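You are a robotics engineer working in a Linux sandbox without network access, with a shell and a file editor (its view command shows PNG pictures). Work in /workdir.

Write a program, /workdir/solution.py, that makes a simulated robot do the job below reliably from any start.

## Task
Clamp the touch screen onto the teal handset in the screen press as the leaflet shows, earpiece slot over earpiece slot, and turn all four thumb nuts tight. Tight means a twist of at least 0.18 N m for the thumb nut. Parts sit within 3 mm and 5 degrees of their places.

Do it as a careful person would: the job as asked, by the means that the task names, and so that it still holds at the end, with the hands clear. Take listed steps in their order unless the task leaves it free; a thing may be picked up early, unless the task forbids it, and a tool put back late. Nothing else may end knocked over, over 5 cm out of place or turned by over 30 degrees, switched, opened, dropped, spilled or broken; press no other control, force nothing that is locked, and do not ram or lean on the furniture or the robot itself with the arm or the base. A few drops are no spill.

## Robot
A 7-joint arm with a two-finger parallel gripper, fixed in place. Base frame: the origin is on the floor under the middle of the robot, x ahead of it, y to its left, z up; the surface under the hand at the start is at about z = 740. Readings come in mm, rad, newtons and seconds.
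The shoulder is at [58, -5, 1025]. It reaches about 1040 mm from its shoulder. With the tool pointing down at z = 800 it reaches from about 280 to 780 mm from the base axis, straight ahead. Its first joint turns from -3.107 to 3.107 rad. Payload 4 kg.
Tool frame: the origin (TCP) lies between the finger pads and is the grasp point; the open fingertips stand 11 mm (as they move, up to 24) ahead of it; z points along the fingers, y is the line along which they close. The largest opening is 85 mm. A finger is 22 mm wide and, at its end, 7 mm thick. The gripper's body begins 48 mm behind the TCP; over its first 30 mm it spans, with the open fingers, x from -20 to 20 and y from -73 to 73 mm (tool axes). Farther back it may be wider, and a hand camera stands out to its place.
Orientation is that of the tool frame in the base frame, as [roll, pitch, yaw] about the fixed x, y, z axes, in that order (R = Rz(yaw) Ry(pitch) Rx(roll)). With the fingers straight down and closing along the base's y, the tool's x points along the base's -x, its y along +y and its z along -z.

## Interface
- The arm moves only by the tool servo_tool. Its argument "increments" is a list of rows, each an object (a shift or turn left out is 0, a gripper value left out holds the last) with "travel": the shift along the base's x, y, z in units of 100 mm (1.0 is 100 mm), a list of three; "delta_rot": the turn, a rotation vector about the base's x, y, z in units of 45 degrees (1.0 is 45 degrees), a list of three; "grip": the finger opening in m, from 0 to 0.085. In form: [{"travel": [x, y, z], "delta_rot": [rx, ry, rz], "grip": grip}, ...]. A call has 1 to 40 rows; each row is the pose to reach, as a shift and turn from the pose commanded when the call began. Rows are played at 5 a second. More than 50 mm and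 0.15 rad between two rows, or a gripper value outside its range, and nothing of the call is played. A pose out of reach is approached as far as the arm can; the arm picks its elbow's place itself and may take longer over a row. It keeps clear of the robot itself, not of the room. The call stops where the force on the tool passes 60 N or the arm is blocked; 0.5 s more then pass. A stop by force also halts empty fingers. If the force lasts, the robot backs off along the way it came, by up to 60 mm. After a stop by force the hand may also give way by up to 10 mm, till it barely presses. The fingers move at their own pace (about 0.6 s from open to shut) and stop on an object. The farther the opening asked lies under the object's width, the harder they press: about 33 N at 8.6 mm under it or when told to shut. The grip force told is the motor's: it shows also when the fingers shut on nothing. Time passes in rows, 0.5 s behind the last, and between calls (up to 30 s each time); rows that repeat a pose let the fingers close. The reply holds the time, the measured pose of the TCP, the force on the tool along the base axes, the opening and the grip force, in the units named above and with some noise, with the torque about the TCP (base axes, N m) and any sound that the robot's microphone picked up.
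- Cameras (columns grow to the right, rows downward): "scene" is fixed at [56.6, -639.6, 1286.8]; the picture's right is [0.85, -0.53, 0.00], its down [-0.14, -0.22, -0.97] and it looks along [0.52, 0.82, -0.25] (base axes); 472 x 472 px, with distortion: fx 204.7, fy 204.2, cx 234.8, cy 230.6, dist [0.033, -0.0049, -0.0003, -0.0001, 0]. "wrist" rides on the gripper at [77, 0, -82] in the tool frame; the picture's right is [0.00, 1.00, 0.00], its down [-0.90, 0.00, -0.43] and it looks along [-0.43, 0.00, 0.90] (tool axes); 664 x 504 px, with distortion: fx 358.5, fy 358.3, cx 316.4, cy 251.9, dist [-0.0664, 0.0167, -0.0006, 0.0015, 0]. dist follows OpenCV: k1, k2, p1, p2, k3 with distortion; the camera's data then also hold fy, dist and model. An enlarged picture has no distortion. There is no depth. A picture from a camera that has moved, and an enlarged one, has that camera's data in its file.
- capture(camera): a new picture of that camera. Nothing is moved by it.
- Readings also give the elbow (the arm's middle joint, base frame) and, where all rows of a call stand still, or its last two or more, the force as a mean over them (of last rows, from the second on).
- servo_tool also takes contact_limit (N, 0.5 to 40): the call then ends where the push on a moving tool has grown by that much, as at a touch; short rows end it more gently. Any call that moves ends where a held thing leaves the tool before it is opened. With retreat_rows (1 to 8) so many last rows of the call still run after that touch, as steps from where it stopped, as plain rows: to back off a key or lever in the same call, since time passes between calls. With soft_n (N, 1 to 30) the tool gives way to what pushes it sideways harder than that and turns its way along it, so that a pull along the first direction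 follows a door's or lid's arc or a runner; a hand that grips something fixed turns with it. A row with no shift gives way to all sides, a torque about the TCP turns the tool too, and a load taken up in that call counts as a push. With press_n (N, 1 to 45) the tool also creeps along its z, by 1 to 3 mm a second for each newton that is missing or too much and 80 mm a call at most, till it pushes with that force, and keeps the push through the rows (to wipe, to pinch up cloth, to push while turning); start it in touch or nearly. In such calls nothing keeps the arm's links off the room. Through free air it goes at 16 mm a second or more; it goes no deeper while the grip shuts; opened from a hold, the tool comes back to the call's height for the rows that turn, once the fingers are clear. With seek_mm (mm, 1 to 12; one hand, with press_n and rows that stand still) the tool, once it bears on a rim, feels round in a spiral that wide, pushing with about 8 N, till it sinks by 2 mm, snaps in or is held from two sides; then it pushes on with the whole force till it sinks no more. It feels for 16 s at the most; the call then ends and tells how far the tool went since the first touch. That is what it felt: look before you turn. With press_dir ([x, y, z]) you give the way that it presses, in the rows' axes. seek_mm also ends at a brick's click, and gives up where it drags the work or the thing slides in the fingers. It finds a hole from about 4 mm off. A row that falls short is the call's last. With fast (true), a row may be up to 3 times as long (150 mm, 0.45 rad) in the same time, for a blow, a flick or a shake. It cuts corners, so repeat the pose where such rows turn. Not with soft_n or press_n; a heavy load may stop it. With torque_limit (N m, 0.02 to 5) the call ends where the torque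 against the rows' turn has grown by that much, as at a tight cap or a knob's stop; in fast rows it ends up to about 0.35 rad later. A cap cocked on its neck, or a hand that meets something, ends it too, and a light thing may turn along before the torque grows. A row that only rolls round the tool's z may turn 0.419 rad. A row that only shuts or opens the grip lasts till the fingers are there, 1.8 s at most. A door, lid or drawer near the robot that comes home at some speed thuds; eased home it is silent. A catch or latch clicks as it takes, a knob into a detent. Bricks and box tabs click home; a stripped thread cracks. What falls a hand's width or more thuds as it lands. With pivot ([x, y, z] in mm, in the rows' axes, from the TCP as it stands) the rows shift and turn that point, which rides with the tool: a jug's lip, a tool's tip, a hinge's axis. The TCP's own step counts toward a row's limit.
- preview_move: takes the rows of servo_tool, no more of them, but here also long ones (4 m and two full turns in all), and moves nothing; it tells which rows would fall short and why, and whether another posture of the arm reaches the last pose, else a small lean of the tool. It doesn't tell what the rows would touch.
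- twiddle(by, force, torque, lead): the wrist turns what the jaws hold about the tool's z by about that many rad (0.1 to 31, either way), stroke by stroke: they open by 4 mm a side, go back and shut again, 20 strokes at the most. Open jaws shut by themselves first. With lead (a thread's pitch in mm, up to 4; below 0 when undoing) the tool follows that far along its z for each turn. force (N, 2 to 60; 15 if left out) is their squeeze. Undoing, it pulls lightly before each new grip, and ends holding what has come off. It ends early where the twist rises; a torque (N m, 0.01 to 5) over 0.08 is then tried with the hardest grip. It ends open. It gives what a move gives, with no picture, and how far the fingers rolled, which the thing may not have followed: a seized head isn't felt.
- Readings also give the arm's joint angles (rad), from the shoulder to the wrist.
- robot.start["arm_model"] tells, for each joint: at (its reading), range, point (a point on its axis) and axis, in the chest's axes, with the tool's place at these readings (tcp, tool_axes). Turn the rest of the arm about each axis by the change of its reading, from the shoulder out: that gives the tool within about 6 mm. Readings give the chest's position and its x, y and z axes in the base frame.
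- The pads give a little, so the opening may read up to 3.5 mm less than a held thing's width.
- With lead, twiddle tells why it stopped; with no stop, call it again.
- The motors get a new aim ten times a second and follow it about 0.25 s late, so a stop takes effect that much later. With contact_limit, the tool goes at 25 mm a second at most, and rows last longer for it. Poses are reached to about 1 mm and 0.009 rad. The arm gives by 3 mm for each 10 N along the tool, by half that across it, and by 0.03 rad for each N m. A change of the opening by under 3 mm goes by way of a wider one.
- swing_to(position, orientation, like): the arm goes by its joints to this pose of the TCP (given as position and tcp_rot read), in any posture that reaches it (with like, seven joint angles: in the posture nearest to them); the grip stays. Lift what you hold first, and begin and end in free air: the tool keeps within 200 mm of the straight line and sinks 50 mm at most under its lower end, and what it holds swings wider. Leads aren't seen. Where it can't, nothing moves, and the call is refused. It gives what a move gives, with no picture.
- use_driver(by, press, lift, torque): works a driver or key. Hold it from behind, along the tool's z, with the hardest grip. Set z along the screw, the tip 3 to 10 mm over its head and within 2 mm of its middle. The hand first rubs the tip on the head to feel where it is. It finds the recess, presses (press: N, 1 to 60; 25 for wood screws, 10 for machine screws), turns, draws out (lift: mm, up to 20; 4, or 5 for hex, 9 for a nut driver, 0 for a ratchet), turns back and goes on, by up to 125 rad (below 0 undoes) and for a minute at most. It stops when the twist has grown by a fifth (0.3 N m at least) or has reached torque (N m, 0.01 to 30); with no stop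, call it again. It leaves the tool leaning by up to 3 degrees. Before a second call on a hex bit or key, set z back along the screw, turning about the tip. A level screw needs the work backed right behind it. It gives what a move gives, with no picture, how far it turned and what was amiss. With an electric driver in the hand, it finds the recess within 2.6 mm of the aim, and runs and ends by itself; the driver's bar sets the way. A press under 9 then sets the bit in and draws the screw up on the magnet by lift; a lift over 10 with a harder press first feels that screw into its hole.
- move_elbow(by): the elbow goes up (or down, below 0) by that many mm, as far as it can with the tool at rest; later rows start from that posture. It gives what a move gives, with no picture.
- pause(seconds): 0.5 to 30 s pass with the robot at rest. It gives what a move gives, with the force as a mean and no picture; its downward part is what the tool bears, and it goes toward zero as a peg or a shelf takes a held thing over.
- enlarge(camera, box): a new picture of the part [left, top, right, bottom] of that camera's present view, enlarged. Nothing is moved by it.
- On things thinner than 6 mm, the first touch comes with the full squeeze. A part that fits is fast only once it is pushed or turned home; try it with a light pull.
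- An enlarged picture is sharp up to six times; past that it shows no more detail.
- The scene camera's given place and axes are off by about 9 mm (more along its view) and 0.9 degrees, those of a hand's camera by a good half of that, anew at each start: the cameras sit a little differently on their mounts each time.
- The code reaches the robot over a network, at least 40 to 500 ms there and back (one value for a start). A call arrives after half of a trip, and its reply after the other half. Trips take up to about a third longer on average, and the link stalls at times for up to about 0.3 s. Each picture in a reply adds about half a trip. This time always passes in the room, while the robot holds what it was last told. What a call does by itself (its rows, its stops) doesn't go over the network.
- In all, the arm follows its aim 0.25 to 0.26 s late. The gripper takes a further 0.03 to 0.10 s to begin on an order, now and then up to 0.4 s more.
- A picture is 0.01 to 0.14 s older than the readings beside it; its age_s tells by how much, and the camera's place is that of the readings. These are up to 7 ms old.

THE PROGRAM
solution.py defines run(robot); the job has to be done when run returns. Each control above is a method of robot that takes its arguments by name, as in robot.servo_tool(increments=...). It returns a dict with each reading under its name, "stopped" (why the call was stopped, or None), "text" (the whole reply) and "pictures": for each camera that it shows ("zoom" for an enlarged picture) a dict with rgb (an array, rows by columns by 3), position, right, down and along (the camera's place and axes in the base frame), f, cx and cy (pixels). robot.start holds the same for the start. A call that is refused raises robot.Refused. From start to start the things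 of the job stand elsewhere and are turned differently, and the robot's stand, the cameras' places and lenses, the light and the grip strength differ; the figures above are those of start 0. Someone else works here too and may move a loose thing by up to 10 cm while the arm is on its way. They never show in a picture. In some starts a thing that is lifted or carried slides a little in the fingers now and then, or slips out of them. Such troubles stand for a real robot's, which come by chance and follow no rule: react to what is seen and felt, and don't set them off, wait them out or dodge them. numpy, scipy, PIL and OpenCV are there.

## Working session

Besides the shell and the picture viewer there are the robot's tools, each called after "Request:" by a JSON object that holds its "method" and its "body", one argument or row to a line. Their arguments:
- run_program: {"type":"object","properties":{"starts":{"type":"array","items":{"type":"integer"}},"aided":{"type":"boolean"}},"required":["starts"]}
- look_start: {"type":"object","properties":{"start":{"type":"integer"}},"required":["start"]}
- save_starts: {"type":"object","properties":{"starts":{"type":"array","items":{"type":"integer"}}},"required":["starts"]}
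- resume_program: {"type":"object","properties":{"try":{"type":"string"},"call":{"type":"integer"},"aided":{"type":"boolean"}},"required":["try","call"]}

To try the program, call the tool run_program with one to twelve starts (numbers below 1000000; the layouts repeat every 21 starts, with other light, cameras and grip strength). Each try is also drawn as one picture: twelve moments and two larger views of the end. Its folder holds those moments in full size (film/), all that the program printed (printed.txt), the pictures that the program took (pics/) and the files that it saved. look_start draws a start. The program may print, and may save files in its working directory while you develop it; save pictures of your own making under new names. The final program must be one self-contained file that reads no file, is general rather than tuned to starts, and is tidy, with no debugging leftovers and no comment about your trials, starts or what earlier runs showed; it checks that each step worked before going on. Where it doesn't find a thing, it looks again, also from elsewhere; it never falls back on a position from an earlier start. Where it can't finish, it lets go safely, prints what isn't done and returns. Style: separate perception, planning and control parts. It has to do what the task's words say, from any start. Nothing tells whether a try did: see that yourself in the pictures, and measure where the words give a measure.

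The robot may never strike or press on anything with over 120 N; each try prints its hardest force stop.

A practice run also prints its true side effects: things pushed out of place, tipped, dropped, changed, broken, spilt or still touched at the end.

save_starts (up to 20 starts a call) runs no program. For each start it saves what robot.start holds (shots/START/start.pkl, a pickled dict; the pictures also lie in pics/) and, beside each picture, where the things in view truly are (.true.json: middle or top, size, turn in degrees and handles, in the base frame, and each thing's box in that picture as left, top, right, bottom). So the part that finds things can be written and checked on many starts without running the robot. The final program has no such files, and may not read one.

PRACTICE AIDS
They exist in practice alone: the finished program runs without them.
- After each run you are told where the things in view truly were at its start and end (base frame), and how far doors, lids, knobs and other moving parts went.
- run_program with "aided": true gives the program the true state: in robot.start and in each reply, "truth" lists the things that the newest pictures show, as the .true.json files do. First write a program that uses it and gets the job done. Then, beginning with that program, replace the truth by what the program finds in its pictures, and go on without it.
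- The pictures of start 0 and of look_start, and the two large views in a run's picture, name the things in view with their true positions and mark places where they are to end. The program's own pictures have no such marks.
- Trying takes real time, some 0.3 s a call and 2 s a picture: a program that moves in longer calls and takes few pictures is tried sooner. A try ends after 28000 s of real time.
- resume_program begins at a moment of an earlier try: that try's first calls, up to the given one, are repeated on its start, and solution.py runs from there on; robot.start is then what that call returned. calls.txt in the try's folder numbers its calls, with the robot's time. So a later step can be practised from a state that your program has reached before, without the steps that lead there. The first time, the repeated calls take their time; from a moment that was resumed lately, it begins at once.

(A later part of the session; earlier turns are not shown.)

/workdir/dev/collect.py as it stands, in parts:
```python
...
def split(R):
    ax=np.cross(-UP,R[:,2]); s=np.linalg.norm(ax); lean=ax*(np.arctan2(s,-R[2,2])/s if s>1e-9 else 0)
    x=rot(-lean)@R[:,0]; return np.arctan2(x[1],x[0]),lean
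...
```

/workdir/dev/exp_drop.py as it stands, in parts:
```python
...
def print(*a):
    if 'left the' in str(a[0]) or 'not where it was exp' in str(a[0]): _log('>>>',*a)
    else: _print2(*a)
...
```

View /workdir/runs/034_start73/film.png

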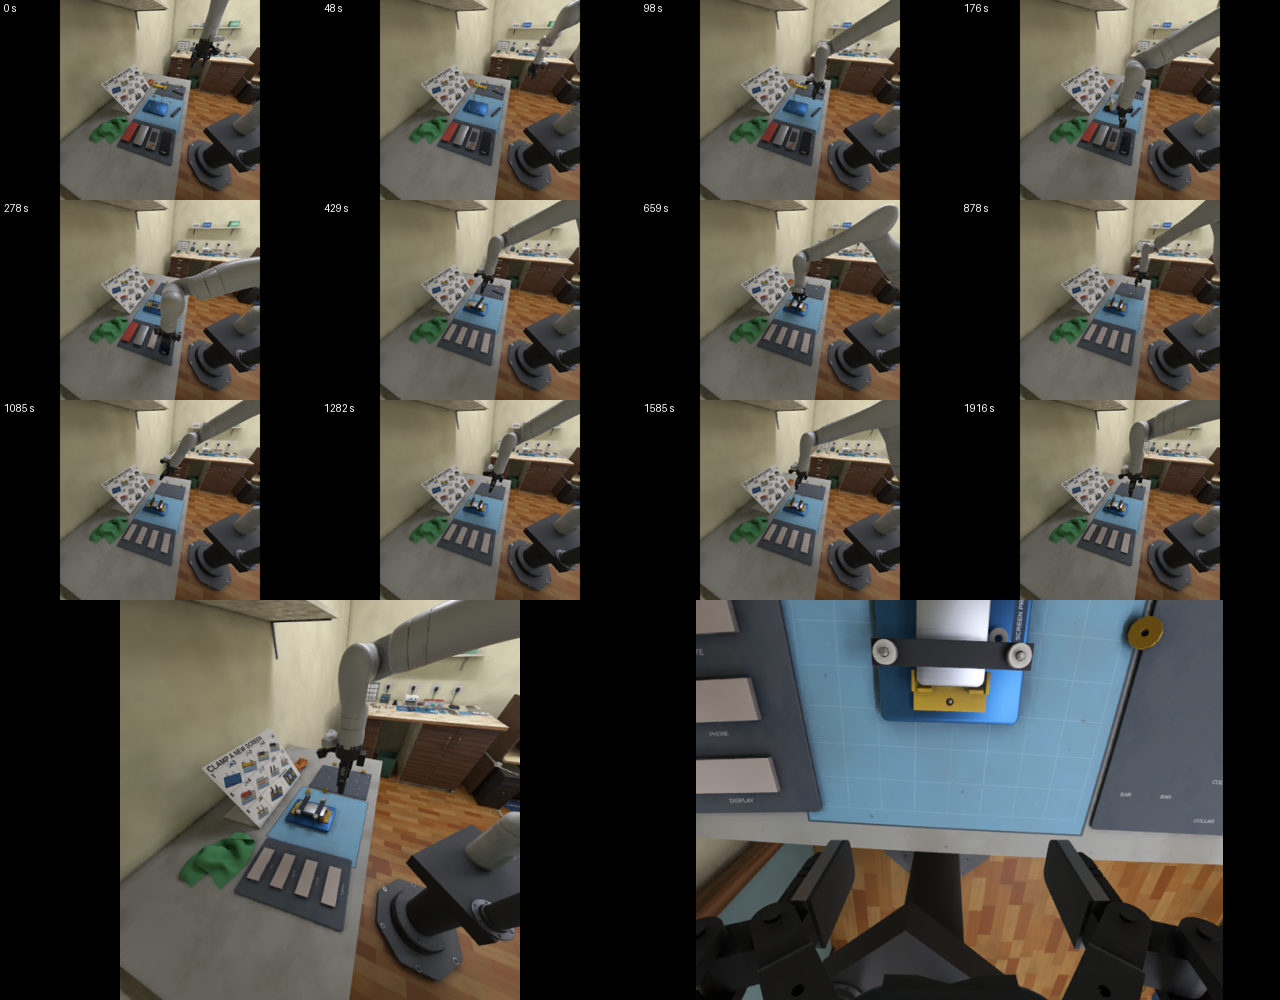

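```bash
cd /workdir; for s in 65 72; do echo "== $s"; grep -B7 -A1 "DROP rolled" runs/034_start$s/trace.txt | cut -c1-130 | grep -v look | tail -6; done; for s in 69 73 74 75 76; do echo "== $s"; grep "DROP\|DRAG\|PARK\|>>>\|examine [mhspcn]\|examine bar" runs/034_start$s/trace.txt | python3 -c "
import sys,re
out='';on=False
for l in sys.stdin:
    l=l.strip()
    if l.startswith('DROP'): on=True; out+='\n'+l+': '
    elif not on: continue
    elif l.startswith('examine'):
        m=re.search(r'\[ *([-\d.]+) +([-\d.]+) +([-\d.]+) *\] yaw \S+ tilt (\S+).*sup (\S+) lik (\S+)',l); 
        out+=('(%.0f,%.0f,%.0f t%.0f s%s) '%(*map(float,m.groups()[:4]),m[5][1:]) if float(m[5])>0.38 and float(m[6])>0.3 else '? ')
    elif l.startswith('DRAG'): out+='DRAG '
    elif l.startswith('PARK'): out+='PARK'+l.split('tilt')[-1][:-2].strip()+' '
    elif 'In place' in l: out+='OK'; on=False
    elif 'not where it was exp' in l or 'left the' in l: out+='L ' if 'left' in l else 'S '
    else: out+='['+l[13:40]+'] '
print('\n'.join(x[:420] for x in out.split('\n')[1:]))"; done
```

```text
== 65
 339  579.6 insert/line_up/_dropping_carry  r3 [229.49 345.26 823.25] y117 F [ 0.7 -0.1  0. ] Mz -0.01 w 20.1 gf 43.6  
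 340  582.2 insert/line_up/_dropping_carry  r9 [230.82 346.22 821.61] y117 F [ 1.3  0.6 -0.2] Mz -0.02 w 20.1 gf 43.4  
 341  583.4 line_up/_dropping_carry/grip  r1 [230.82 346.32 821.51] y117 F [-0.26 -0.17 -0.33] Mz -0.01 w 34.0 gf 0.0  
 342  584.8 line_up/_dropping_carry/grip  r1 [230.92 346.32 821.51] y117 F [-0.09  0.2   0.04] Mz -0.06 w 6.2 gf 0.1  {'heard': 't
DROP rolled bar
>>> Setback: the bar has left the fingers.
== 72
       PARK (array([330.  , 467.65, 740.  ]), 'tilt 0')
 299  466.9 move_aside/park/_dropping_carry  r3 [504.5  146.28 824.86] y-45 F [ 0.4  0.  -0.3] Mz -0.02 w 21.1 gf 36.6  
 300  467.9 park/_dropping_carry/grip     r1 [504.6  146.18 824.76] y-45 F [ 0.    0.08 -0.08] Mz 0.0 w 33.6 gf 0.0  
 301  469.1 park/_dropping_carry/grip     r1 [504.6  146.18 824.76] y-45 F [-0.3   0.05  0.01] Mz -0.01 w 7.3 gf 0.1  
DROP rolled bar
>>> Setback: the bar has left the fingers.
== 69
DROP mould row 7 of 21: L ? S (709,231,752 t10 s.61) PARK0 (751,122,743 t3 s.64) L ? S (420,501,763 t11 s.62) [the fingers missed the moul] (417,507,762 t10 s.62) [the fingers missed the moul] (415,513,761 t8 s.62) [the fingers missed the moul] (413,521,761 t7 s.62) PARK0 (513,211,745 t0 s.62) OK
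DROP screen row 9 of 18: L ? S (258,540,749 t8 s.67) [the fingers missed the scre] (258,538,748 t8 s.65) [the fingers missed the scre] (257,537,748 t7 s.66) [the fingers missed the scre] (257,536,749 t7 s.63) [the fingers missed the scre] (255,535,748 t8 s.67) [the fingers missed the scre] (254,534,748 t8 s.65) PARK0 (558,206,744 t1 s.58) OK
DROP bar row 8 of 13: L ? S (318,431,740 t0 s.71) (458,522,791 t0 s.59) OK
DROP bar row 5 of 29: L (568,341,753 t99 s.45) DRAG ? S (580,336,746 t0 s.56) (395,478,790 t0 s.68) OK
DROP collar row 6 of 15: L (492,416,740 t0 s.78) OK
DROP collar row 5 of 9: L ? S (385,367,740 t0 s.78) OK
DROP collar row 5 of 16: L ? S (687,289,746 t0 s.85) OK
DROP nut row 5 of 26: L ? S (600,190,746 t0 s.79) OK
DROP nut row 5 of 25: L ? S (367,220,741 t0 s.77) OK
DROP nut row 5 of 15: L ? S (537,474,741 t0 s.78) OK
DROP nut row 7 of 19: L ? S (502,231,758 t180 s.76) PARK90 (564,256,758 t90 s.64) PARK0 (557,258,746 t0 s.74) OK
== 73
DROP handset row 9 of 16: L ? S (377,551,743 t4 s.66) OK
DROP bar row 7 of 10: L ? S (468,450,818 t0 s.65) (516,507,792 t1 s.57) (516,506,792 t1 s.58) (516,507,791 t0 s.57) OK
DROP bar row 18 of 19: L ? S (461,453,818 t0 s.68) (464,452,790 t0 s.65) OK
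DROP collar row 8 of 14: L ? S ? ? ? (654,147,745 t0 s.83) OK
DROP collar row 10 of 17: L ? S (599,258,745 t0 s.80) OK
DROP collar row 6 of 22: L ? S (700,108,745 t0 s.80) OK
== 74
DROP mould row 9 of 28: L ? S (700,330,749 t5 s.59) OK
DROP handset row 7 of 30: L ? S (269,524,753 t0 s.65) PARK0 (430,333,740 t0 s.60) OK
DROP pad row 7 of 14: L ? S (473,596,741 t0 s.59) OK
DROP plate row 7 of 13: L ? S (419,540,750 t5 s.75) OK
DROP rolled bar: L (321,334,740 t0 s.69) OK
DROP bar row 7 of 20: L ? S (583,90,746 t0 s.54) OK
DROP collar row 6 of 15: L ? S (682,230,745 t0 s.84) OK
DROP collar row 11 of 15: L ? S (640,422,756 t0 s.78) DRAG ? S (641,421,756 t0 s.77) DRAG ? S (641,420,757 t0 s.81) DRAG ? S (642,420,756 t0 s.75) PARK0 (574,161,745 t0 s.83) OK
DROP nut row 12 of 23: L (574,368,769 t83 s.41) DRAG (577,363,754 t0 s.66) [the hand can't get at the n] (709,-33,740 t0 s.76) OK
DROP nut row 7 of 20: L ? S (407,404,740 t0 s.80) OK
DROP nut row 9 of 26: L ? S (646,107,746 t0 s.79) OK
== 75
DROP mould row 5 of 28: L ? S (609,298,745 t0 s.61) OK
DROP rolled bar: L (452,308,745 t0 s.55) OK
DROP collar row 9 of 18: L ? S (556,301,745 t0 s.81) OK
DROP collar row 6 of 8: L ? S ? (595,421,740 t0 s.76) OK
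DROP collar row 6 of 15: L ? S (585,466,740 t0 s.76) OK
DROP collar row 6 of 12: L ? S (300,304,740 t0 s.74) OK
DROP nut row 12 of 25: L ? S (487,262,745 t0 s.73) OK
DROP nut row 9 of 23: L ? S (412,253,745 t0 s.78) OK
DROP nut row 16 of 17: L (597,41,740 t0 s.74) OK
DROP nut row 5 of 19: L ? S (667,172,741 t11 s.72) PARK0 (599,48,740 t0 s.73) OK
== 76
DROP mould row 6 of 22: L ? S (609,445,750 t10 s.63) PARK0 (257,546,739 t0 s.60) OK
DROP handset row 7 of 14: L ? S (327,624,740 t0 s.57) DRAG (301,610,739 t0 s.63) OK
DROP screen row 9 of 15: L ? S (287,611,743 t2 s.63) OK
DROP pad row 32 of 36: L ? S (265,470,740 t0 s.75) OK
DROP bar row 9 of 16: L ? S (456,410,743 t6 s.64) PARK0 (246,508,740 t0 s.63) OK
DROP rolled bar: L (549,376,745 t0 s.61) (433,608,790 t0 s.59) OK
DROP collar row 6 of 9: L ? S ? (631,567,740 t0 s.76) (631,567,740 t0 s.74) (342,428,740 t0 s.78) OK
DROP collar row 6 of 20: L ? S (652,328,745 t0 s.78) OK
DROP collar row 9 of 10: L ? S (487,670,740 t0 s.82) [the hand can't get at the c] (487,669,740 t0 s.80) [the hand can't get at the c] (487,669,740 t0 s.82) [the hand can't get at the c] (487,670,740 t0 s.82) OK
DROP nut row 9 of 25: L ? S (543,351,758 t180 s.78) PARK90 (526,318,758 t90 s.64) PARK0 (519,321,745 t0 s.76) OK
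DROP nut row 6 of 23: L ? S (483,218,745 t0 s.79) OK
DROP nut row 9 of 13: L ? S (550,347,758 t180 s.78) PARK90 (525,317,758 t90 s.66) PARK0 (519,321,745 t0 s.78) OK
```

```bash
cd /workdir; echo 72; awk '/DROP rolled/{p=1} p' runs/034_start72/trace.txt | grep "DROP\|DRAG\|PARK\|>>>\|examine bar\|recognised\|heard" | head -12 | cut -c1-220; echo 74; grep -A9 "DRAG collar" runs/034_start74/trace.txt | head -24 | cut -c1-150; echo 69; grep -B6 "missed the screen" runs/034_start69/trace.txt | grep "feel\|close_on\|bear\|grasp" | head -6| cut -c1-150;  grep -B6 "missed the mould" runs/034_start69/trace.txt | grep "feel\|close_on\|bear\|grasp" | head -4| cut -c1-150; echo 73; grep "examine collar" runs/034_start73/trace.txt | tail -2; grep "examine base" runs/034_start73/trace.txt | tail -1;  grep "DROP\|>>>\|recognised" runs/034_start73/trace.txt | tail -32 | head -16 | cut -c1-150
```

```text
72
DROP rolled bar
>>> Setback: the bar has left the fingers.
       examine bar at [497.48 139.85 737.69] yaw 135.0 tilt 107.2 moved [ -2.8   -2.5  -10.08] sup 0.47 lik 0.80
       DRAG bar [501.53 143.9  735.92] [ 18.05 464.39 770.38   0.     0.     0.  ] [-15.   -25.98   0.  ]
 315  493.7 move_aside/drag/feel          r7 [486.13 119.34 767.97] y18 F [0.5 0.  0.3] Mz 0.0 w 0.0 gf 30.0  {'heard': 'thud'}
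       examine bar at [482.16 119.47 727.49] yaw 135.0 tilt 82.6 moved [-8.18 -4.07 -7.65] sup 0.52 lik 0.00
>>> The bar is not where it was expected; looking for it.
       recognised [('bar', [539.0, 282.0, 776.0]), ('bar', [542.0, 283.0, 768.0]), ('bar', [547.0, 285.0, 789.0]), ('bar', [512.0, 286.0, 763.0])]
       examine bar at [537.41 289.51 744.92] yaw 45.0 tilt 0.8 moved [ -1.29   7.12 -24.92] sup 0.58 lik 1.00
       examine bar at [538.44 287.75 763.25] yaw 47.3 tilt 98.9 moved [ 0.26  0.94 -5.66] sup 0.30 lik 1.00
       examine bar at [544.97 287.09 785.13] yaw 46.6 tilt 108.6 moved [ 1.69 -2.21 -5.59] sup 0.29 lik 1.00
       examine bar at [504.47 292.41 757.78] yaw 45.0 tilt 121.7 moved [-3.47  2.64 -7.99] sup 0.45 lik 1.00
74
       DRAG collar [640.06 421.97 760.97] [ 35.32 711.31 786.92 -59.28  22.19 -14.72] [ -0. -30.   0.]
 547  828.4 move_aside/drag/travel        r16 [639.6  410.92 817.53] y-22 F [ 0.8  0.9 -0.5] Mz 0.01 w 0.0 gf 24.9  
 548  830.8 move_aside/drag/feel          r9 [641.3  411.02 789.13] y-22 F [ 0.  -0.9  0.8] Mz -0.02 w 0.0 gf 24.7 STOP row 9: the force on the tool c
 549  831.7 move_aside/drag/bear          r2 [641.3  411.02 788.93] y-22 F [-0.3  0.2  2.5] Mz 0.01 w 0.0 gf 24.4  
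 550  833.7 move_aside/drag/feel          r7 [641.6  380.02 787.53] y-22 F [-0.1  1.2  0.6] Mz -0.01 w 0.0 gf 25.2  
 551  834.9 drag/rise/travel              r3 [641.1  382.02 871.83] y-22 F [ 0.3 -0.2  0. ] Mz 0.0 w 0.0 gf 24.8  
 552  835.9 _work/free_hand/grip          r1 [641.1  382.02 872.23] y-22 F [-0.14  0.03 -0.26] Mz 0.02 w 12.2 gf 0.0  
 553  836.9 free_hand/rise/travel         r2 [641.2  382.02 874.33] y-22 F [-0.1  0.6  1.4] Mz 0.04 w 12.2 gf 0.0  
 554  840.2 inspect/views_from/travel     r14 [552.68 357.45 918.32] y41 F [ 0.   0.9 -0.2] Mz -0.01 w 84.8 gf 0.1  
 555 look #178 locate/inspect/views_from
--
       DRAG collar [640.72 420.86 760.38] [ 35.22 711.19 786.33   0.72  22.19 -14.72] [ -0. -30.   0.]
 575  884.5 move_aside/drag/travel        r9 [638.08 410.1  818.42] y33 F [ 0.  -0.5  0.6] Mz -0.03 w 0.0 gf 25.4  
 576  885.7 move_aside/drag/travel        r3 [638.28 410.4  818.12] y33 F [ 0.27 -0.21  0.02] Mz -0.01 w 0.0 gf 25.6  
 577  887.9 move_aside/drag/feel          r9 [639.18 410.7  789.62] y33 F [ 1.  -1.   1.2] Mz 0.02 w 0.0 gf 25.3 STOP row 9: the force on the tool cha
 578  888.9 move_aside/drag/bear          r2 [639.28 410.6  789.52] y33 F [ 0.3 -0.1  2.5] Mz 0.01 w 0.0 gf 25.7  
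 579  890.9 move_aside/drag/feel          r7 [639.38 381.2  788.42] y33 F [ 0.6  0.2 -1.2] Mz 0.0 w 0.0 gf 25.6  
 580  892.1 drag/rise/travel              r3 [639.48 379.2  871.33] y33 F [ 0.  -0.1 -0.8] Mz -0.04 w 0.0 gf 25.2  
 581  893.1 _work/free_hand/grip          r1 [639.58 379.2  871.22] y33 F [-0.34  0.08 -0.1 ] Mz 0.02 w 12.2 gf 0.1  
 582  894.0 free_hand/rise/travel         r2 [638.48 379.4  874.33] y33 F [ 0.6 -0.2 -0.7] Mz -0.02 w 12.2 gf 0.0  
 583  895.8 inspect/views_from/travel     r6 [551.9  357.4  917.21] y41 F [ 0.7  0.5 -0.7] Mz 0.01 w 85.1 gf 0.2  
--
       DRAG collar [640.57 419.52 761.68] [ 35.13 710.28 787.63 -59.28  22.19 -14.72] [ -0. -30.   0.]
 604  944.1 move_aside/drag/travel        r16 [639.48 406.09 818.77] y-22 F [-0.6 -0.6  1. ] Mz -0.02 w 0.1 gf 26.3  
69
 305  458.3 move_aside/pick/feel          r12 [282.2  537.61 761.59] y-7 F [-0.1  0.8  0.4] Mz 0.0 w 71.1 gf 0.1  
 308  461.2 pick/close_on/grip            r1 [282.   538.72 766.39] y-6 F [0.3  0.71 4.34] Mz 0.02 w 51.3 gf 3.2  
 321  484.6 move_aside/pick/feel          r12 [282.05 533.89 762.85] y-7 F [0.2 0.9 0.4] Mz -0.04 w 71.2 gf 0.0  
 323  486.4 pick/close_on/grip            r1 [282.55 536.59 766.15] y-6 F [0.56 1.12 3.8 ] Mz 0.02 w 52.4 gf 3.0  
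 336  511.1 move_aside/pick/feel          r11 [280.08 534.88 762.52] y-6 F [ 1.2  0.1 -0.5] Mz -0.03 w 71.1 gf 0.0  
 339  514.3 pick/close_on/grip            r1 [281.38 536.68 766.22] y-6 F [-0.13  1.34  4.41] Mz 0.02 w 51.7 gf 1.8  
 157  251.1 move_aside/pick/feel          r11 [418.8  501.35 786.76] y35 F [-0.1  0.1  0.1] Mz -0.01 w 58.2 gf 0.0  
 159  253.8 pick/close_on/grip            r1 [421.1  502.45 790.95] y35 F [ 0.31 -0.63  4.78] Mz 0.03 w 31.2 gf 0.6  
 172  273.0 move_aside/pick/feel          r11 [416.31 508.72 784.18] y36 F [-0.5  0.5 -0.6] Mz 0.0 w 58.3 gf 0.1  
 174  275.1 pick/close_on/grip            r1 [418.81 508.62 790.98] y35 F [-0.05 -0.34  3.48] Mz 0.03 w 29.9 gf 0.6 STOP row 1: the held thing left th
73
       examine collar at [662.31 574.3  746.51] yaw -127.7 tilt 114.2 moved [-0.36 -0.07  1.05] sup 0.60 lik 0.54
       examine collar at [661.65 574.98 746.06] yaw -127.6 tilt 113.9 moved [-0.67  0.68 -0.43] sup 0.59 lik 0.54
       examine base at [490.08 478.86 739.34] yaw 46.6 tilt 0.1 moved [-0.1  -0.13  0.04] sup 0.60 lik 0.65
DROP collar row 6 of 22
>>> Setback: the collar has left the fingers.
>>> The collar is not where it was expected; looking for it.
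       recognised [('collar', [700.0, 109.0, 750.0])]
>>> In place: collar 3.
       recognised [('nut', [679.0, 53.0, 751.0]), ('nut', [646.0, 434.0, 746.0]), ('nut', [616.0, 347.0, 749.0]), ('nut', [840.0, 166.0, 746.0])]
       recognised [('collar', [706.0, 517.0, 761.0]), ('collar', [504.0, 435.0, 760.0]), ('collar', [260.0, 604.0, 747.0])]
       recognised [('nut', [840.0, 166.0, 746.0]), ('nut', [679.0, 53.0, 751.0]), ('nut', [645.0, 434.0, 746.0]), ('nut', [617.0, 348.0, 745.0])]
       recognised [('collar', [707.0, 509.0, 774.0])]
>>> The collar is not where it was expected; looking for it.
       recognised []
       recognised [('nut', [679.0, 53.0, 751.0]), ('nut', [646.0, 433.0, 746.0]), ('nut', [840.0, 166.0, 746.0]), ('nut', [616.0, 348.0, 749.0])]
       recognised [('collar', [696.0, 523.0, 768.0]), ('collar', [505.0, 435.0, 760.0])]
       recognised [('nut', [679.0, 53.0, 751.0]), ('nut', [840.0, 166.0, 746.0]), ('nut', [645.0, 434.0, 746.0]), ('nut', [616.0, 348.0, 749.0])]
       recognised [('collar', [642.0, 574.0, 768.0])]
>>> Setback: the hand can't get at the collar.
```

```bash
cd /workdir; ls; wc -l src/*; cat src/e_know.py
```

```text
dev
pics
runs
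shots
solution.py
src
src_022
src_024
src_033
start0
view
  366 src/a_head.py
  235 src/b_view.py
   79 src/c_fit.py
   63 src/d_find.py
  180 src/e_know.py
  120 src/m_kin.py
  272 src/n_plan.py
  172 src/s_arm.py
  137 src/t_scout.py
  161 src/u_hand.py
  143 src/v_nuts.py
  139 src/w_job.py
 2067 total


def share_of(tints, colours):
    return np.any([tint.holds(colours) for tint in tints], axis=0).mean()


def likeness(shape, T, views, others=()):
    """How well the views show a part's colours at a pose, from 0 to 1."""
    shares = []
    for spots, tints in shape.marks:
        spots = apply(T, spots)
        colours = np.vstack([view.colours(spots[view.sees(spots, others)]) for view in views])
        if len(colours) > 4:
            shares.append(share_of(tints, colours))
    return np.prod(shares) if shares else 0.0


def best_views(part, views, count):
    """The views that show a part whole, from near and from above."""
    def merit(view):
        sight = view.camera[:3, 3] - part.middle
        return view.sees(part.corners).mean() ** 3 * sight[2] ** 2 / np.linalg.norm(sight) ** 3

    ranked = sorted(((merit(view), k) for k, view in enumerate(views)), reverse=True)
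    return [views[k] for score, k in ranked[:count] if score > 0.15 * ranked[0][0]]


def either_way(shape, T):
    """The pose and, for a part whose ends differ, the same end for end."""
    return [T, spun(T, np.pi)] if shape.symmetry == 1 or shape is BASE else [T]


def on_side(shape, T):
    """The poses of a bar that has fallen on its side where it would lie at a level pose."""
    rolls = (90 * DEG, -90 * DEG) if shape is BAR else ()
    return [T @ pose(UP * shape.size[1] / 2, turn([roll, 0, 0])) @ pose(-UP * shape.size[2] / 2) for roll in rolls]


@dataclass
class Sighting:
    part: Part
    support: float
    likeness: float

    @property
    def merit(self):
        return self.support * min(1.0, 0.3 + self.likeness)

    @property
    def sure(self):
        return self.support > 0.38 and self.likeness > 0.3


def sight(shape, start, views, others, reach, **options):
    result = fit(shape, start, views, reach, others=others, **options)
    return Sighting(Part(shape, result.T), result.support, likeness(shape, result.T, views, others))


def surest(sightings):
    return max(sightings, key=lambda sighting: sighting.merit)


def examine(part, views, others):
    """How a part lies, from close views of its place: flat, unless a tipped pose explains them better."""
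    shape, top = part.shape, UP * part.shape.size[2]
    T = part.T @ OVERTURNED if shape is NUT and part.T[2, 2] < 0 else part.T
    level = turned_about(T, apply(T, top), swing(T[:3, 2], UP))
    rigid = (10, 10, 10, 0.002, 0.002 if shape.round else 0.1, 0.5)
    flat = surest(sight(shape, start, views, others, 3.5, slack=rigid) for start in either_way(shape, level))
    T = flat.part.T
    flat = surest([flat] + [sight(shape, shifted(T, UP * z), views, others, 1.5, slack=rigid) for z in (-2.5, 2.5)])
    if shape.round:
        tips = at_height(np.vstack([circle(18 * DEG, sides=4), circle(33 * DEG, sides=8)]), 0)
    else:
        tips = np.outer([20 * DEG, -20 * DEG], T[:3, 0]) if shape is BAR else []
    tipped = surest(sight(shape, start, views, others, 2.5) for start in [part.T, flat.part.T] + on_side(shape, T))
    upward = unit(np.mean([view.camera[:3, 3] for view in views], axis=0) - T[:3, 3])
    for rise in (0, 6, -4, 11):
        if rise == 0 or max(flat.merit, tipped.merit) < (0.6 if shape.round else 0.5):
            starts = [shifted(turned_about(T, apply(T, top), tip), rise * upward) for tip in tips]
            tipped = surest([tipped] + [sight(shape, start, views, others, 2.5) for start in starts])
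    tipped = surest([tipped, sight(shape, tipped.part.T, views, others, 1.5)])
    slight = tipped.part.T[:3, 2] @ flat.part.T[:3, 2] > np.cos(3.2 * DEG)
    best = tipped if tipped.merit > flat.merit + (0.08 if slight else 0.025) else flat
    if shape is NUT:
        best = surest([best] + [sight(NUT, other.part.T @ OVERTURNED, views, others, 1.5) for other in (flat, tipped)])
    return best


def coincide(a, b):
    """Whether two sightings claim the same surface."""
    return any(np.mean(KDTree(p.skin).query(q.skin)[0] < 6) > 0.3 for p, q in ((a, b), (b, a)))


def candidate_sightings(shape, mosaic, views, bench):
    spots, tints = shape.marks[0]
    for T in mosaic.candidates(shape, 25 if shape.round else 6):
        if share_of(tints, mosaic.colour[mosaic.cells(apply(T, spots))]) > 0.3:
            part = Part(shape, T)
            near, beside = best_views(part, views, 5), bench.around(part)
            if near:
                yield surest(sight(shape, start, near, beside, 5, slack=(6, 6, 10, 0.2, 0.2, 0.2), finest=0.6)
                             for start in either_way(shape, T) + on_side(shape, T))


def fallen_sightings(shape, mosaic, views, bench):
    """Sightings of a round part on its rim, at patches of its colour that no known part explains."""
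    yaws = np.arange(0, 360 if shape is NUT else 180, 30) * DEG
    for place in mosaic.blobs(shape, 8) if shape.round else []:
        starts = [shape.on_rim(flat_pose(*place, mosaic.z - shape.radius - 2, yaw)) for yaw in yaws]
        part = Part(shape, starts[0])
        near, beside = best_views(part, views, 5), bench.around(part)
        if len(near) > 1 and not any(coincide(part, other) for other in beside):
            rough = [fit(shape, start, near[:3], 4, (8, 8, 8, 0.2, 0.2, 0.2), beside, finest=1.4) for start in starts]
            yield surest(sight(shape, result.T, near, beside, 1.6, finest=0.6)
                         for result in sorted(rough, key=lambda result: -result.support)[:3])


def neighbours(part, parts):
    return [other for other in parts if other is not part
            and np.linalg.norm(other.middle - part.middle) < other.shape.radius + part.shape.radius + 90]


@dataclass
class Bench:
    """What is known of the workplace."""
    table: float
    leaflet: Leaflet = None
    mosaic: Mosaic = None
    base: Part = None
    loose: list = field(default_factory=list)
    built: list = field(default_factory=list)  # parts in the press, with poses in the base's frame
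    bumps: list = field(default_factory=list)  # points at which the fingertips met something unseen
    floor_plan: Solid = None  # the part of the table that is known to be there

    @property
    def press(self):
        if self.base is None:
            return []
        return [self.base] + [Part(part.shape, self.base.T @ part.T) for part in self.built]

    @property
    def parts(self):
        return self.press + self.loose

    def around(self, part):
        """The things that may hide some of a part; a base carries what is built on it."""
        if part.shape is BASE:
            return neighbours(part, self.loose) + [Part(rider.shape, part.T @ rider.T) for rider in self.built]
        return neighbours(part, self.parts)

    def tops(self, but=None):
        """Points on the tops of all that is in the hand's way."""
        return np.vstack([np.zeros((0, 3)), *self.bumps] + [part.skin for part in self.parts if part is not but])

    def intrusion(self, points):
        return -np.inf if self.leaflet is None else self.leaflet.intrusion(points)

    def has_room(self, part):
        """Whether a part can be where it seems: about the work, not afloat, and not in the table, leaflet or press."""
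        sunk = any(solid.distance(apply(inverse(other.T), part.corners)).min() < -3
                   for other in self.press for solid in other.shape.solids)
        astray = self.floor_plan is not None and self.floor_plan.distance(part.middle) > 130
        on_press = self.base is not None and np.linalg.norm(part.middle[:2] - self.base.middle[:2]) < 150
        resting = -8 < part.bottom - self.table < (STUD_TOP + 15 if on_press else 30)
        return resting and not sunk and not astray and self.intrusion(part.middle) < -8

    def recognise(self, wanted, mosaics, views):
        """The parts that best explain the views: at most the wanted number of each shape, the surest first."""
        known, found = self.parts, []
        searches = itertools.product((candidate_sightings, fallen_sightings), wanted, mosaics)
        sightings = [sighting for search, shape, mosaic in searches for sighting in search(shape, mosaic, views, self)]
        for sighting in sorted(sightings, key=lambda s: -s.merit):
            part = sighting.part
            if (sighting.merit > (0.25 if part.shape.round else 0.34) and sighting.likeness > 0.3
                    and sum(other.shape is part.shape for other in found) < wanted[part.shape]
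                    and self.has_room(part)
                    and not any(coincide(part, other) for other in neighbours(part, known + found))):
                found.append(part)
        return found
```

```bash
cd /workdir; cat src/w_job.py src/u_hand.py
```

```text
# ======================================================================================
# The job
# ======================================================================================

class Job:
    """Works through the leaflet, looking again and trying anew after each setback."""

    TRIES = 16

    def __init__(self, robot):
        self.arm, self.bench = Arm(robot), Bench(table=740.0)
        self.scout = Scout(self.arm, self.bench)
        self.hand = Hand(self.arm, self.bench, self.scout)
        self.spanner = Spanner(self.arm, self.bench, self.scout, self.hand)
        self.todo, self.threads = leaflet_steps(), []

    @property
    def wanted(self):
        return Counter(seat.shape for seat in self.todo)

    def persist(self, step, *arguments):
        """Repeats a step until it tells that it is done."""
        for _ in range(self.TRIES):
            try:
                self.free_hand()
                if self.scout.base_in_doubt:
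                    self.scout.locate_base(self.wanted)
                if step(*arguments):
                    return
            except Setback as setback:
                print(f"Setback: {setback}.")
            self.scout.base_in_doubt = self.scout.base_in_doubt or self.bench.base is not None
        raise Failure("a step has failed too often")

    def free_hand(self):
        self.hand.check_load()
        if self.hand.load is not None:
            self.hand.park()
        elif self.arm.state["gripper_force"] > 5:
            self.arm.grip(self.arm.opening + 12)
        self.hand.rise()

    def get_ready(self):
        self.arm.unfold()
        self.scout.survey({**self.wanted, BASE: 1})
        self.scout.base_in_doubt = True
        return True

    def fill(self, seat):
        """One try at a seat. A part that can't go there as it lies is set down elsewhere for the next try."""
        bench, scout, hand, shape = self.bench, self.scout, self.hand, seat.shape
        part, place = scout.locate(shape, self.wanted), scout.place_of(seat)
        if fills(part, place):
            return self.accept(seat, part)
        if shape is NUT:
            stroke = self.spanner.stroke_at(place)
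            grasp = plan_transfer(part, [spun(place, stroke.start)], bench, exact=True, pitches=[stroke.pitch])
        else:
            grasp = plan_transfer(part, equal_poses(shape, place), bench, exact=True)
        if grasp is None:
            self.move_aside(part)
            return False
        hand.pick(part, grasp)
        part = self.spanner.engage(seat, grasp.target, stroke) if shape is NUT else hand.insert(seat, grasp.target)
        seen = scout.sight_in_seat(shape, part.T)
        placed = seen.sure and fills(seen.part, scout.place_of(seat))
        if seen.sure and not (placed and shape is NUT):
            part.T = seen.part.T
        return placed and self.accept(seat, part)

    def move_aside(self, part):
        """Sets a part down on a free place, or else draws it away from what keeps the fingers from it."""
        bench, hand = self.bench, self.hand
        grasp = plan_righting(part, bench)
        if grasp is not None:
            hand.pick(part, grasp)
            hand.park(grasp.target)
            return
        drag = plan_drag(part, bench)
        bench.bumps.clear()
        if drag is None:
            bench.loose.sort(key=lambda other: other is part)
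            raise Setback(f"the hand can't get at the {part.shape.name}")
        hand.drag(part, *drag)

    def accept(self, seat, part):
        bench = self.bench
        found = inverse(bench.base.T) @ part.T
        if seat.shape is NUT:
            self.threads.append(Thread(seat, min(found[2, 3], THREAD_TOP)))
        T = found if seat.shape is MOULD else seat.T
        bench.built.append(Part(seat.shape, flat_pose(*T[:2, 3], seat.T[2, 3], yaw_of(T))))
        bench.loose = [other for other in bench.loose if other is not part]
        bench.bumps.clear()
        self.todo.remove(seat)
        print(f"In place: {seat.label}.")
        return True

    def tighten(self):
        """Goes crosswise from nut to nut, until a round finds them all tight, as they were left."""
        for _ in range(3):
            if all([self.spanner.tighten(thread) for thread in self.threads]):
                return True
        return False

    def work(self):
        self.persist(self.get_ready)
        while self.todo:
            self.persist(self.fill, self.todo[0])
        for thread in self.threads:
            self.persist(self.spanner.run_down, thread)
        for thread in self.threads:
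            self.persist(self.spanner.bed_down, thread)
        self.persist(self.tighten)

    def stand_clear(self):
        try:
            self.free_hand()
            azimuth, distance, *_ = to_polar(self.arm.aim)
            self.arm.travel(from_polar(azimuth, min(distance, 520), self.bench.table + 220), self.bench)
        except Setback as setback:
            print(f"The hand could not be taken clear: {setback}.")

    def left_undone(self):
        tight = [thread.seat for thread in self.threads if thread.tight]
        return [seat.label for seat in self.todo] + (["tightening the nuts"] if len(tight) < len(STUDS) else [])


def run(robot):
    job = Job(robot)
    try:
        job.work()
    except Failure as failure:
        print(f"Stopping: {failure}.")
    job.stand_clear()
    undone = job.left_undone()
    print(f"Not done: {', '.join(undone)}." if undone else "The screen is clamped and all four nuts are tight.")


class Hand:
    """Takes parts up, and sets them down on the table or in the press."""

    def __init__(self, arm, bench, scout):
        self.arm, self.bench, self.scout = arm, bench, scout
        self.load = None  # the part in the fingers, with its pose in the tool frame
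        self.origin = None  # where it lay

    def grips(self, shape):
        return self.arm.opening > shape.grip_width - 4.5 and self.arm.state["gripper_force"] > 5

    def close_on(self, shape):
        self.arm.grip(shape.grip_width - shape.squeeze)
        return self.grips(shape)

    def check_load(self):
        """Notes a part that has left the fingers as lying somewhere under the hand."""
        if self.load is not None and not self.grips(self.load.shape):
            shape, T, self.load = self.load.shape, self.arm.pose @ self.load.T, None
            self.bench.loose.insert(0, Part(shape, flat_pose(*T[:2, 3], self.bench.table, yaw_of(T))))
            raise Setback(f"the {shape.name} has left the fingers")

    def carry(self, goal):
        try:
            self.arm.travel(goal, self.bench, self.load)
        finally:
            self.check_load()

    def pick(self, part, grasp):
        arm, bench, shape = self.arm, self.bench, part.shape
        arm.travel(grasp.tool, bench, grip=grasp.opening, then=[shifted(grasp.tool, UP * 50)])
        view = arm.look(part.corners)
        seen = fit(shape, part.T, [view], 2.5, (5, 5, 0.3, 0.005, 0.005, 0.1), bench.around(part), axes=np.eye(3))
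        if seen.support < 0.35 or gap(seen.T, part.T)[0] > 3:
            raise Setback(f"the {shape.name} has moved")
        short = arm.feel(grasp.tool, 6)
        if short > 4.5 - min(shape.grip_height, 0) / 2:
            y = grasp.opening / 2 + 4
            bench.bumps.append(apply(arm.pose, [(0, -y, fingertip(grasp.opening)), (0, y, fingertip(grasp.opening))]))
            raise Setback(f"the fingers met something beside the {shape.name}")
        if not arm.state["stopped"]:
            arm.settle(grasp.tool, tolerance=0.5, tries=2)
        if arm.force[2] > 3:
            arm.bear(0, 3.0)
        if not self.close_on(shape):
            arm.grip(grasp.opening)
            raise Setback(f"the fingers missed the {shape.name}")
        held = inverse(arm.pose) @ grasp.tool @ grasp.held
        held[1, 3] = grasp.held[1, 3]
        if shape is NUT:
            held = spun(held, wrap(12 * yaw_of(inverse(held) @ inverse(arm.pose) @ part.T)) / 12)
        self.load, self.origin = Part(shape, held), part.T
        bench.loose.remove(part)
        if np.linalg.norm(part.middle[:2] - bench.base.middle[:2]) < 100 and part.T[2, 3] > bench.table + 12:
            self.draw_out()

    def drag(self, part, tool, shift):
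        """Draws a part along under the shut fingertips."""
        arm = self.arm
        arm.travel(tool, self.bench, grip=0, then=[shifted(tool, UP * 30)])
        arm.feel(shifted(tool, -UP * 6), 4)
        arm.bear(4, 3.0)
        arm.feel(shifted(arm.aim, shift), 9)
        part.T = shifted(part.T, (arm.pose - tool)[:3, 3] * (1, 1, 0))
        self.rise()

    def draw_out(self):
        """Lifts the load gently out of the press, and lets go of it if it is stuck."""
        arm = self.arm
        for _ in range(3):
            rise = self.bench.table + STUD_TOP + 5 - apply(arm.pose, self.load.corners)[:, 2].min()
            if rise <= 0 or (arm.feel(shifted(arm.aim, UP * rise), 7) > -3 and arm.force[2] > -6):
                return
            arm.bear(0, 12.0)
        self.leave()
        raise Setback("a part is stuck in the press")

    def leave(self):
        """Lets go of the load and rises from it. Returns the part as it was last held."""
        self.check_load()
        part, self.load = Part(self.load.shape, self.arm.pose @ self.load.T), None
        self.bench.loose.insert(0, part)
        self.arm.grip(max(release_opening(part.shape), self.arm.opening + 8))
        self.rise()
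        return part

    def rise(self):
        self.arm.travel(self.arm.aim, self.bench)

    def park(self, target=None):
        """Sets the load down on a free part of the table."""
        arm, bench, shape = self.arm, self.bench, self.load.shape
        if target is None:
            places = parking_places(self.load, bench) + equal_poses(shape, self.origin)
            target = best_target(shape, self.load.T, places, bench.tops(), bench)[1]
        target = self.origin if target is None else target
        tool = shifted(target @ inverse(self.load.T), UP * release_height(shape, self.load.T, target))
        self.carry(tool)
        arm.line(shifted(tool, UP * 35))
        arm.feel(shifted(tool, -UP * 5), 4)
        part = self.leave()
        part.T = shifted(part.T, -UP * max(part.bottom - bench.table - 3, 0))

    def measure_load(self):
        """Finds how the load lies between the pads, in whose plane it may slide down and turn."""
        shape = self.load.shape
        view = self.arm.look(apply(self.arm.pose, self.load.corners))
        self.check_load()
        believed, across = view.tool @ self.load.T, unit(view.tool[:3, 1] * (1, 1, 0))
        axes = np.c_[np.cross(across, UP), across, UP]
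        drift, dip, spin = (0.4, 0.01, 0.3) if shape.round else (3.0, 0.1, 0.03)
        kept = fit(shape, believed, [view], 2.0, (drift, 1, 3, 0.01, dip, spin), axes=axes)
        starts = [turned_about(believed, apply(view.tool, UP * 18), angle * across) for angle in (0, 0.15, -0.15)]
        slid = max((fit(shape, start, [view], 5.0, (2 * drift, 1, 8, 0.03, 0.3, spin), axes=axes) for start in starts),
                   key=lambda result: result.support)
        best = slid if slid.support > kept.support + 0.06 else kept
        if best.support < 0.38:
            raise Setback(f"the {shape.name} can't be made out in the fingers")
        self.load.T = inverse(view.tool) @ best.T

    def line_up(self, seat, target):
        """Brings the load to just over what guides it into its seat. Returns the tool pose that seats it."""
        arm, bench, shape = self.arm, self.bench, self.load.shape
        self.carry(target @ inverse(self.load.T))
        self.measure_load()
        self.scout.track_press(self.load)
        place = nearest_equal(shape, self.scout.place_of(seat), arm.pose @ self.load.T)
        tool = place @ inverse(self.load.T)
        if gap(tool, arm.pose)[1] > (5 if shape.round else 12) * DEG or not can_place(shape, self.load.T, place, bench):
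            raise Setback(f"the {shape.name} lies askew in the fingers")
        drop = release_height(shape, self.load.T, place)
        entry = shifted(tool, place[:3, 2] * (seat.entry + 3 + drop - seat.T[2, 3]))
        arm.line(entry)
        arm.settle(entry)
        self.check_load()
        return shifted(tool, place[:3, 2] * drop), drop

    def seek(self):
        """Feels round for the stud that the load bears on, and then eases off."""
        self.arm.play([self.arm.aim] * 3, press_n=8, seek_mm=4, press_dir=[0, 0, -1])
        self.arm.call("pause", seconds=0.5)
        self.arm.bear(3, 3.0)

    def insert(self, seat, target):
        """Lowers the load into its seat. Returns the part, let go of there."""
        arm, shape = self.arm, seat.shape
        for attempt in range(3):
            tool, drop = self.line_up(seat, target)
            extra = 0 if drop else 1.0
            seated = arm.lower(shifted(tool, -UP * extra), 6 if shape.round else 4, extra + (4 if shape.round else 2.2))
            if shape.round and attempt and not seated:
                self.seek()
            self.check_load()
            if seated or (shape.round and arm.pose[2, 3] - tool[2, 3] < 11):
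                part = self.leave()
                part.T = nearest_equal(shape, self.scout.place_of(seat), part.T)
                return part
            self.draw_out()
        raise Setback(f"the {shape.name} doesn't go into its place")
```

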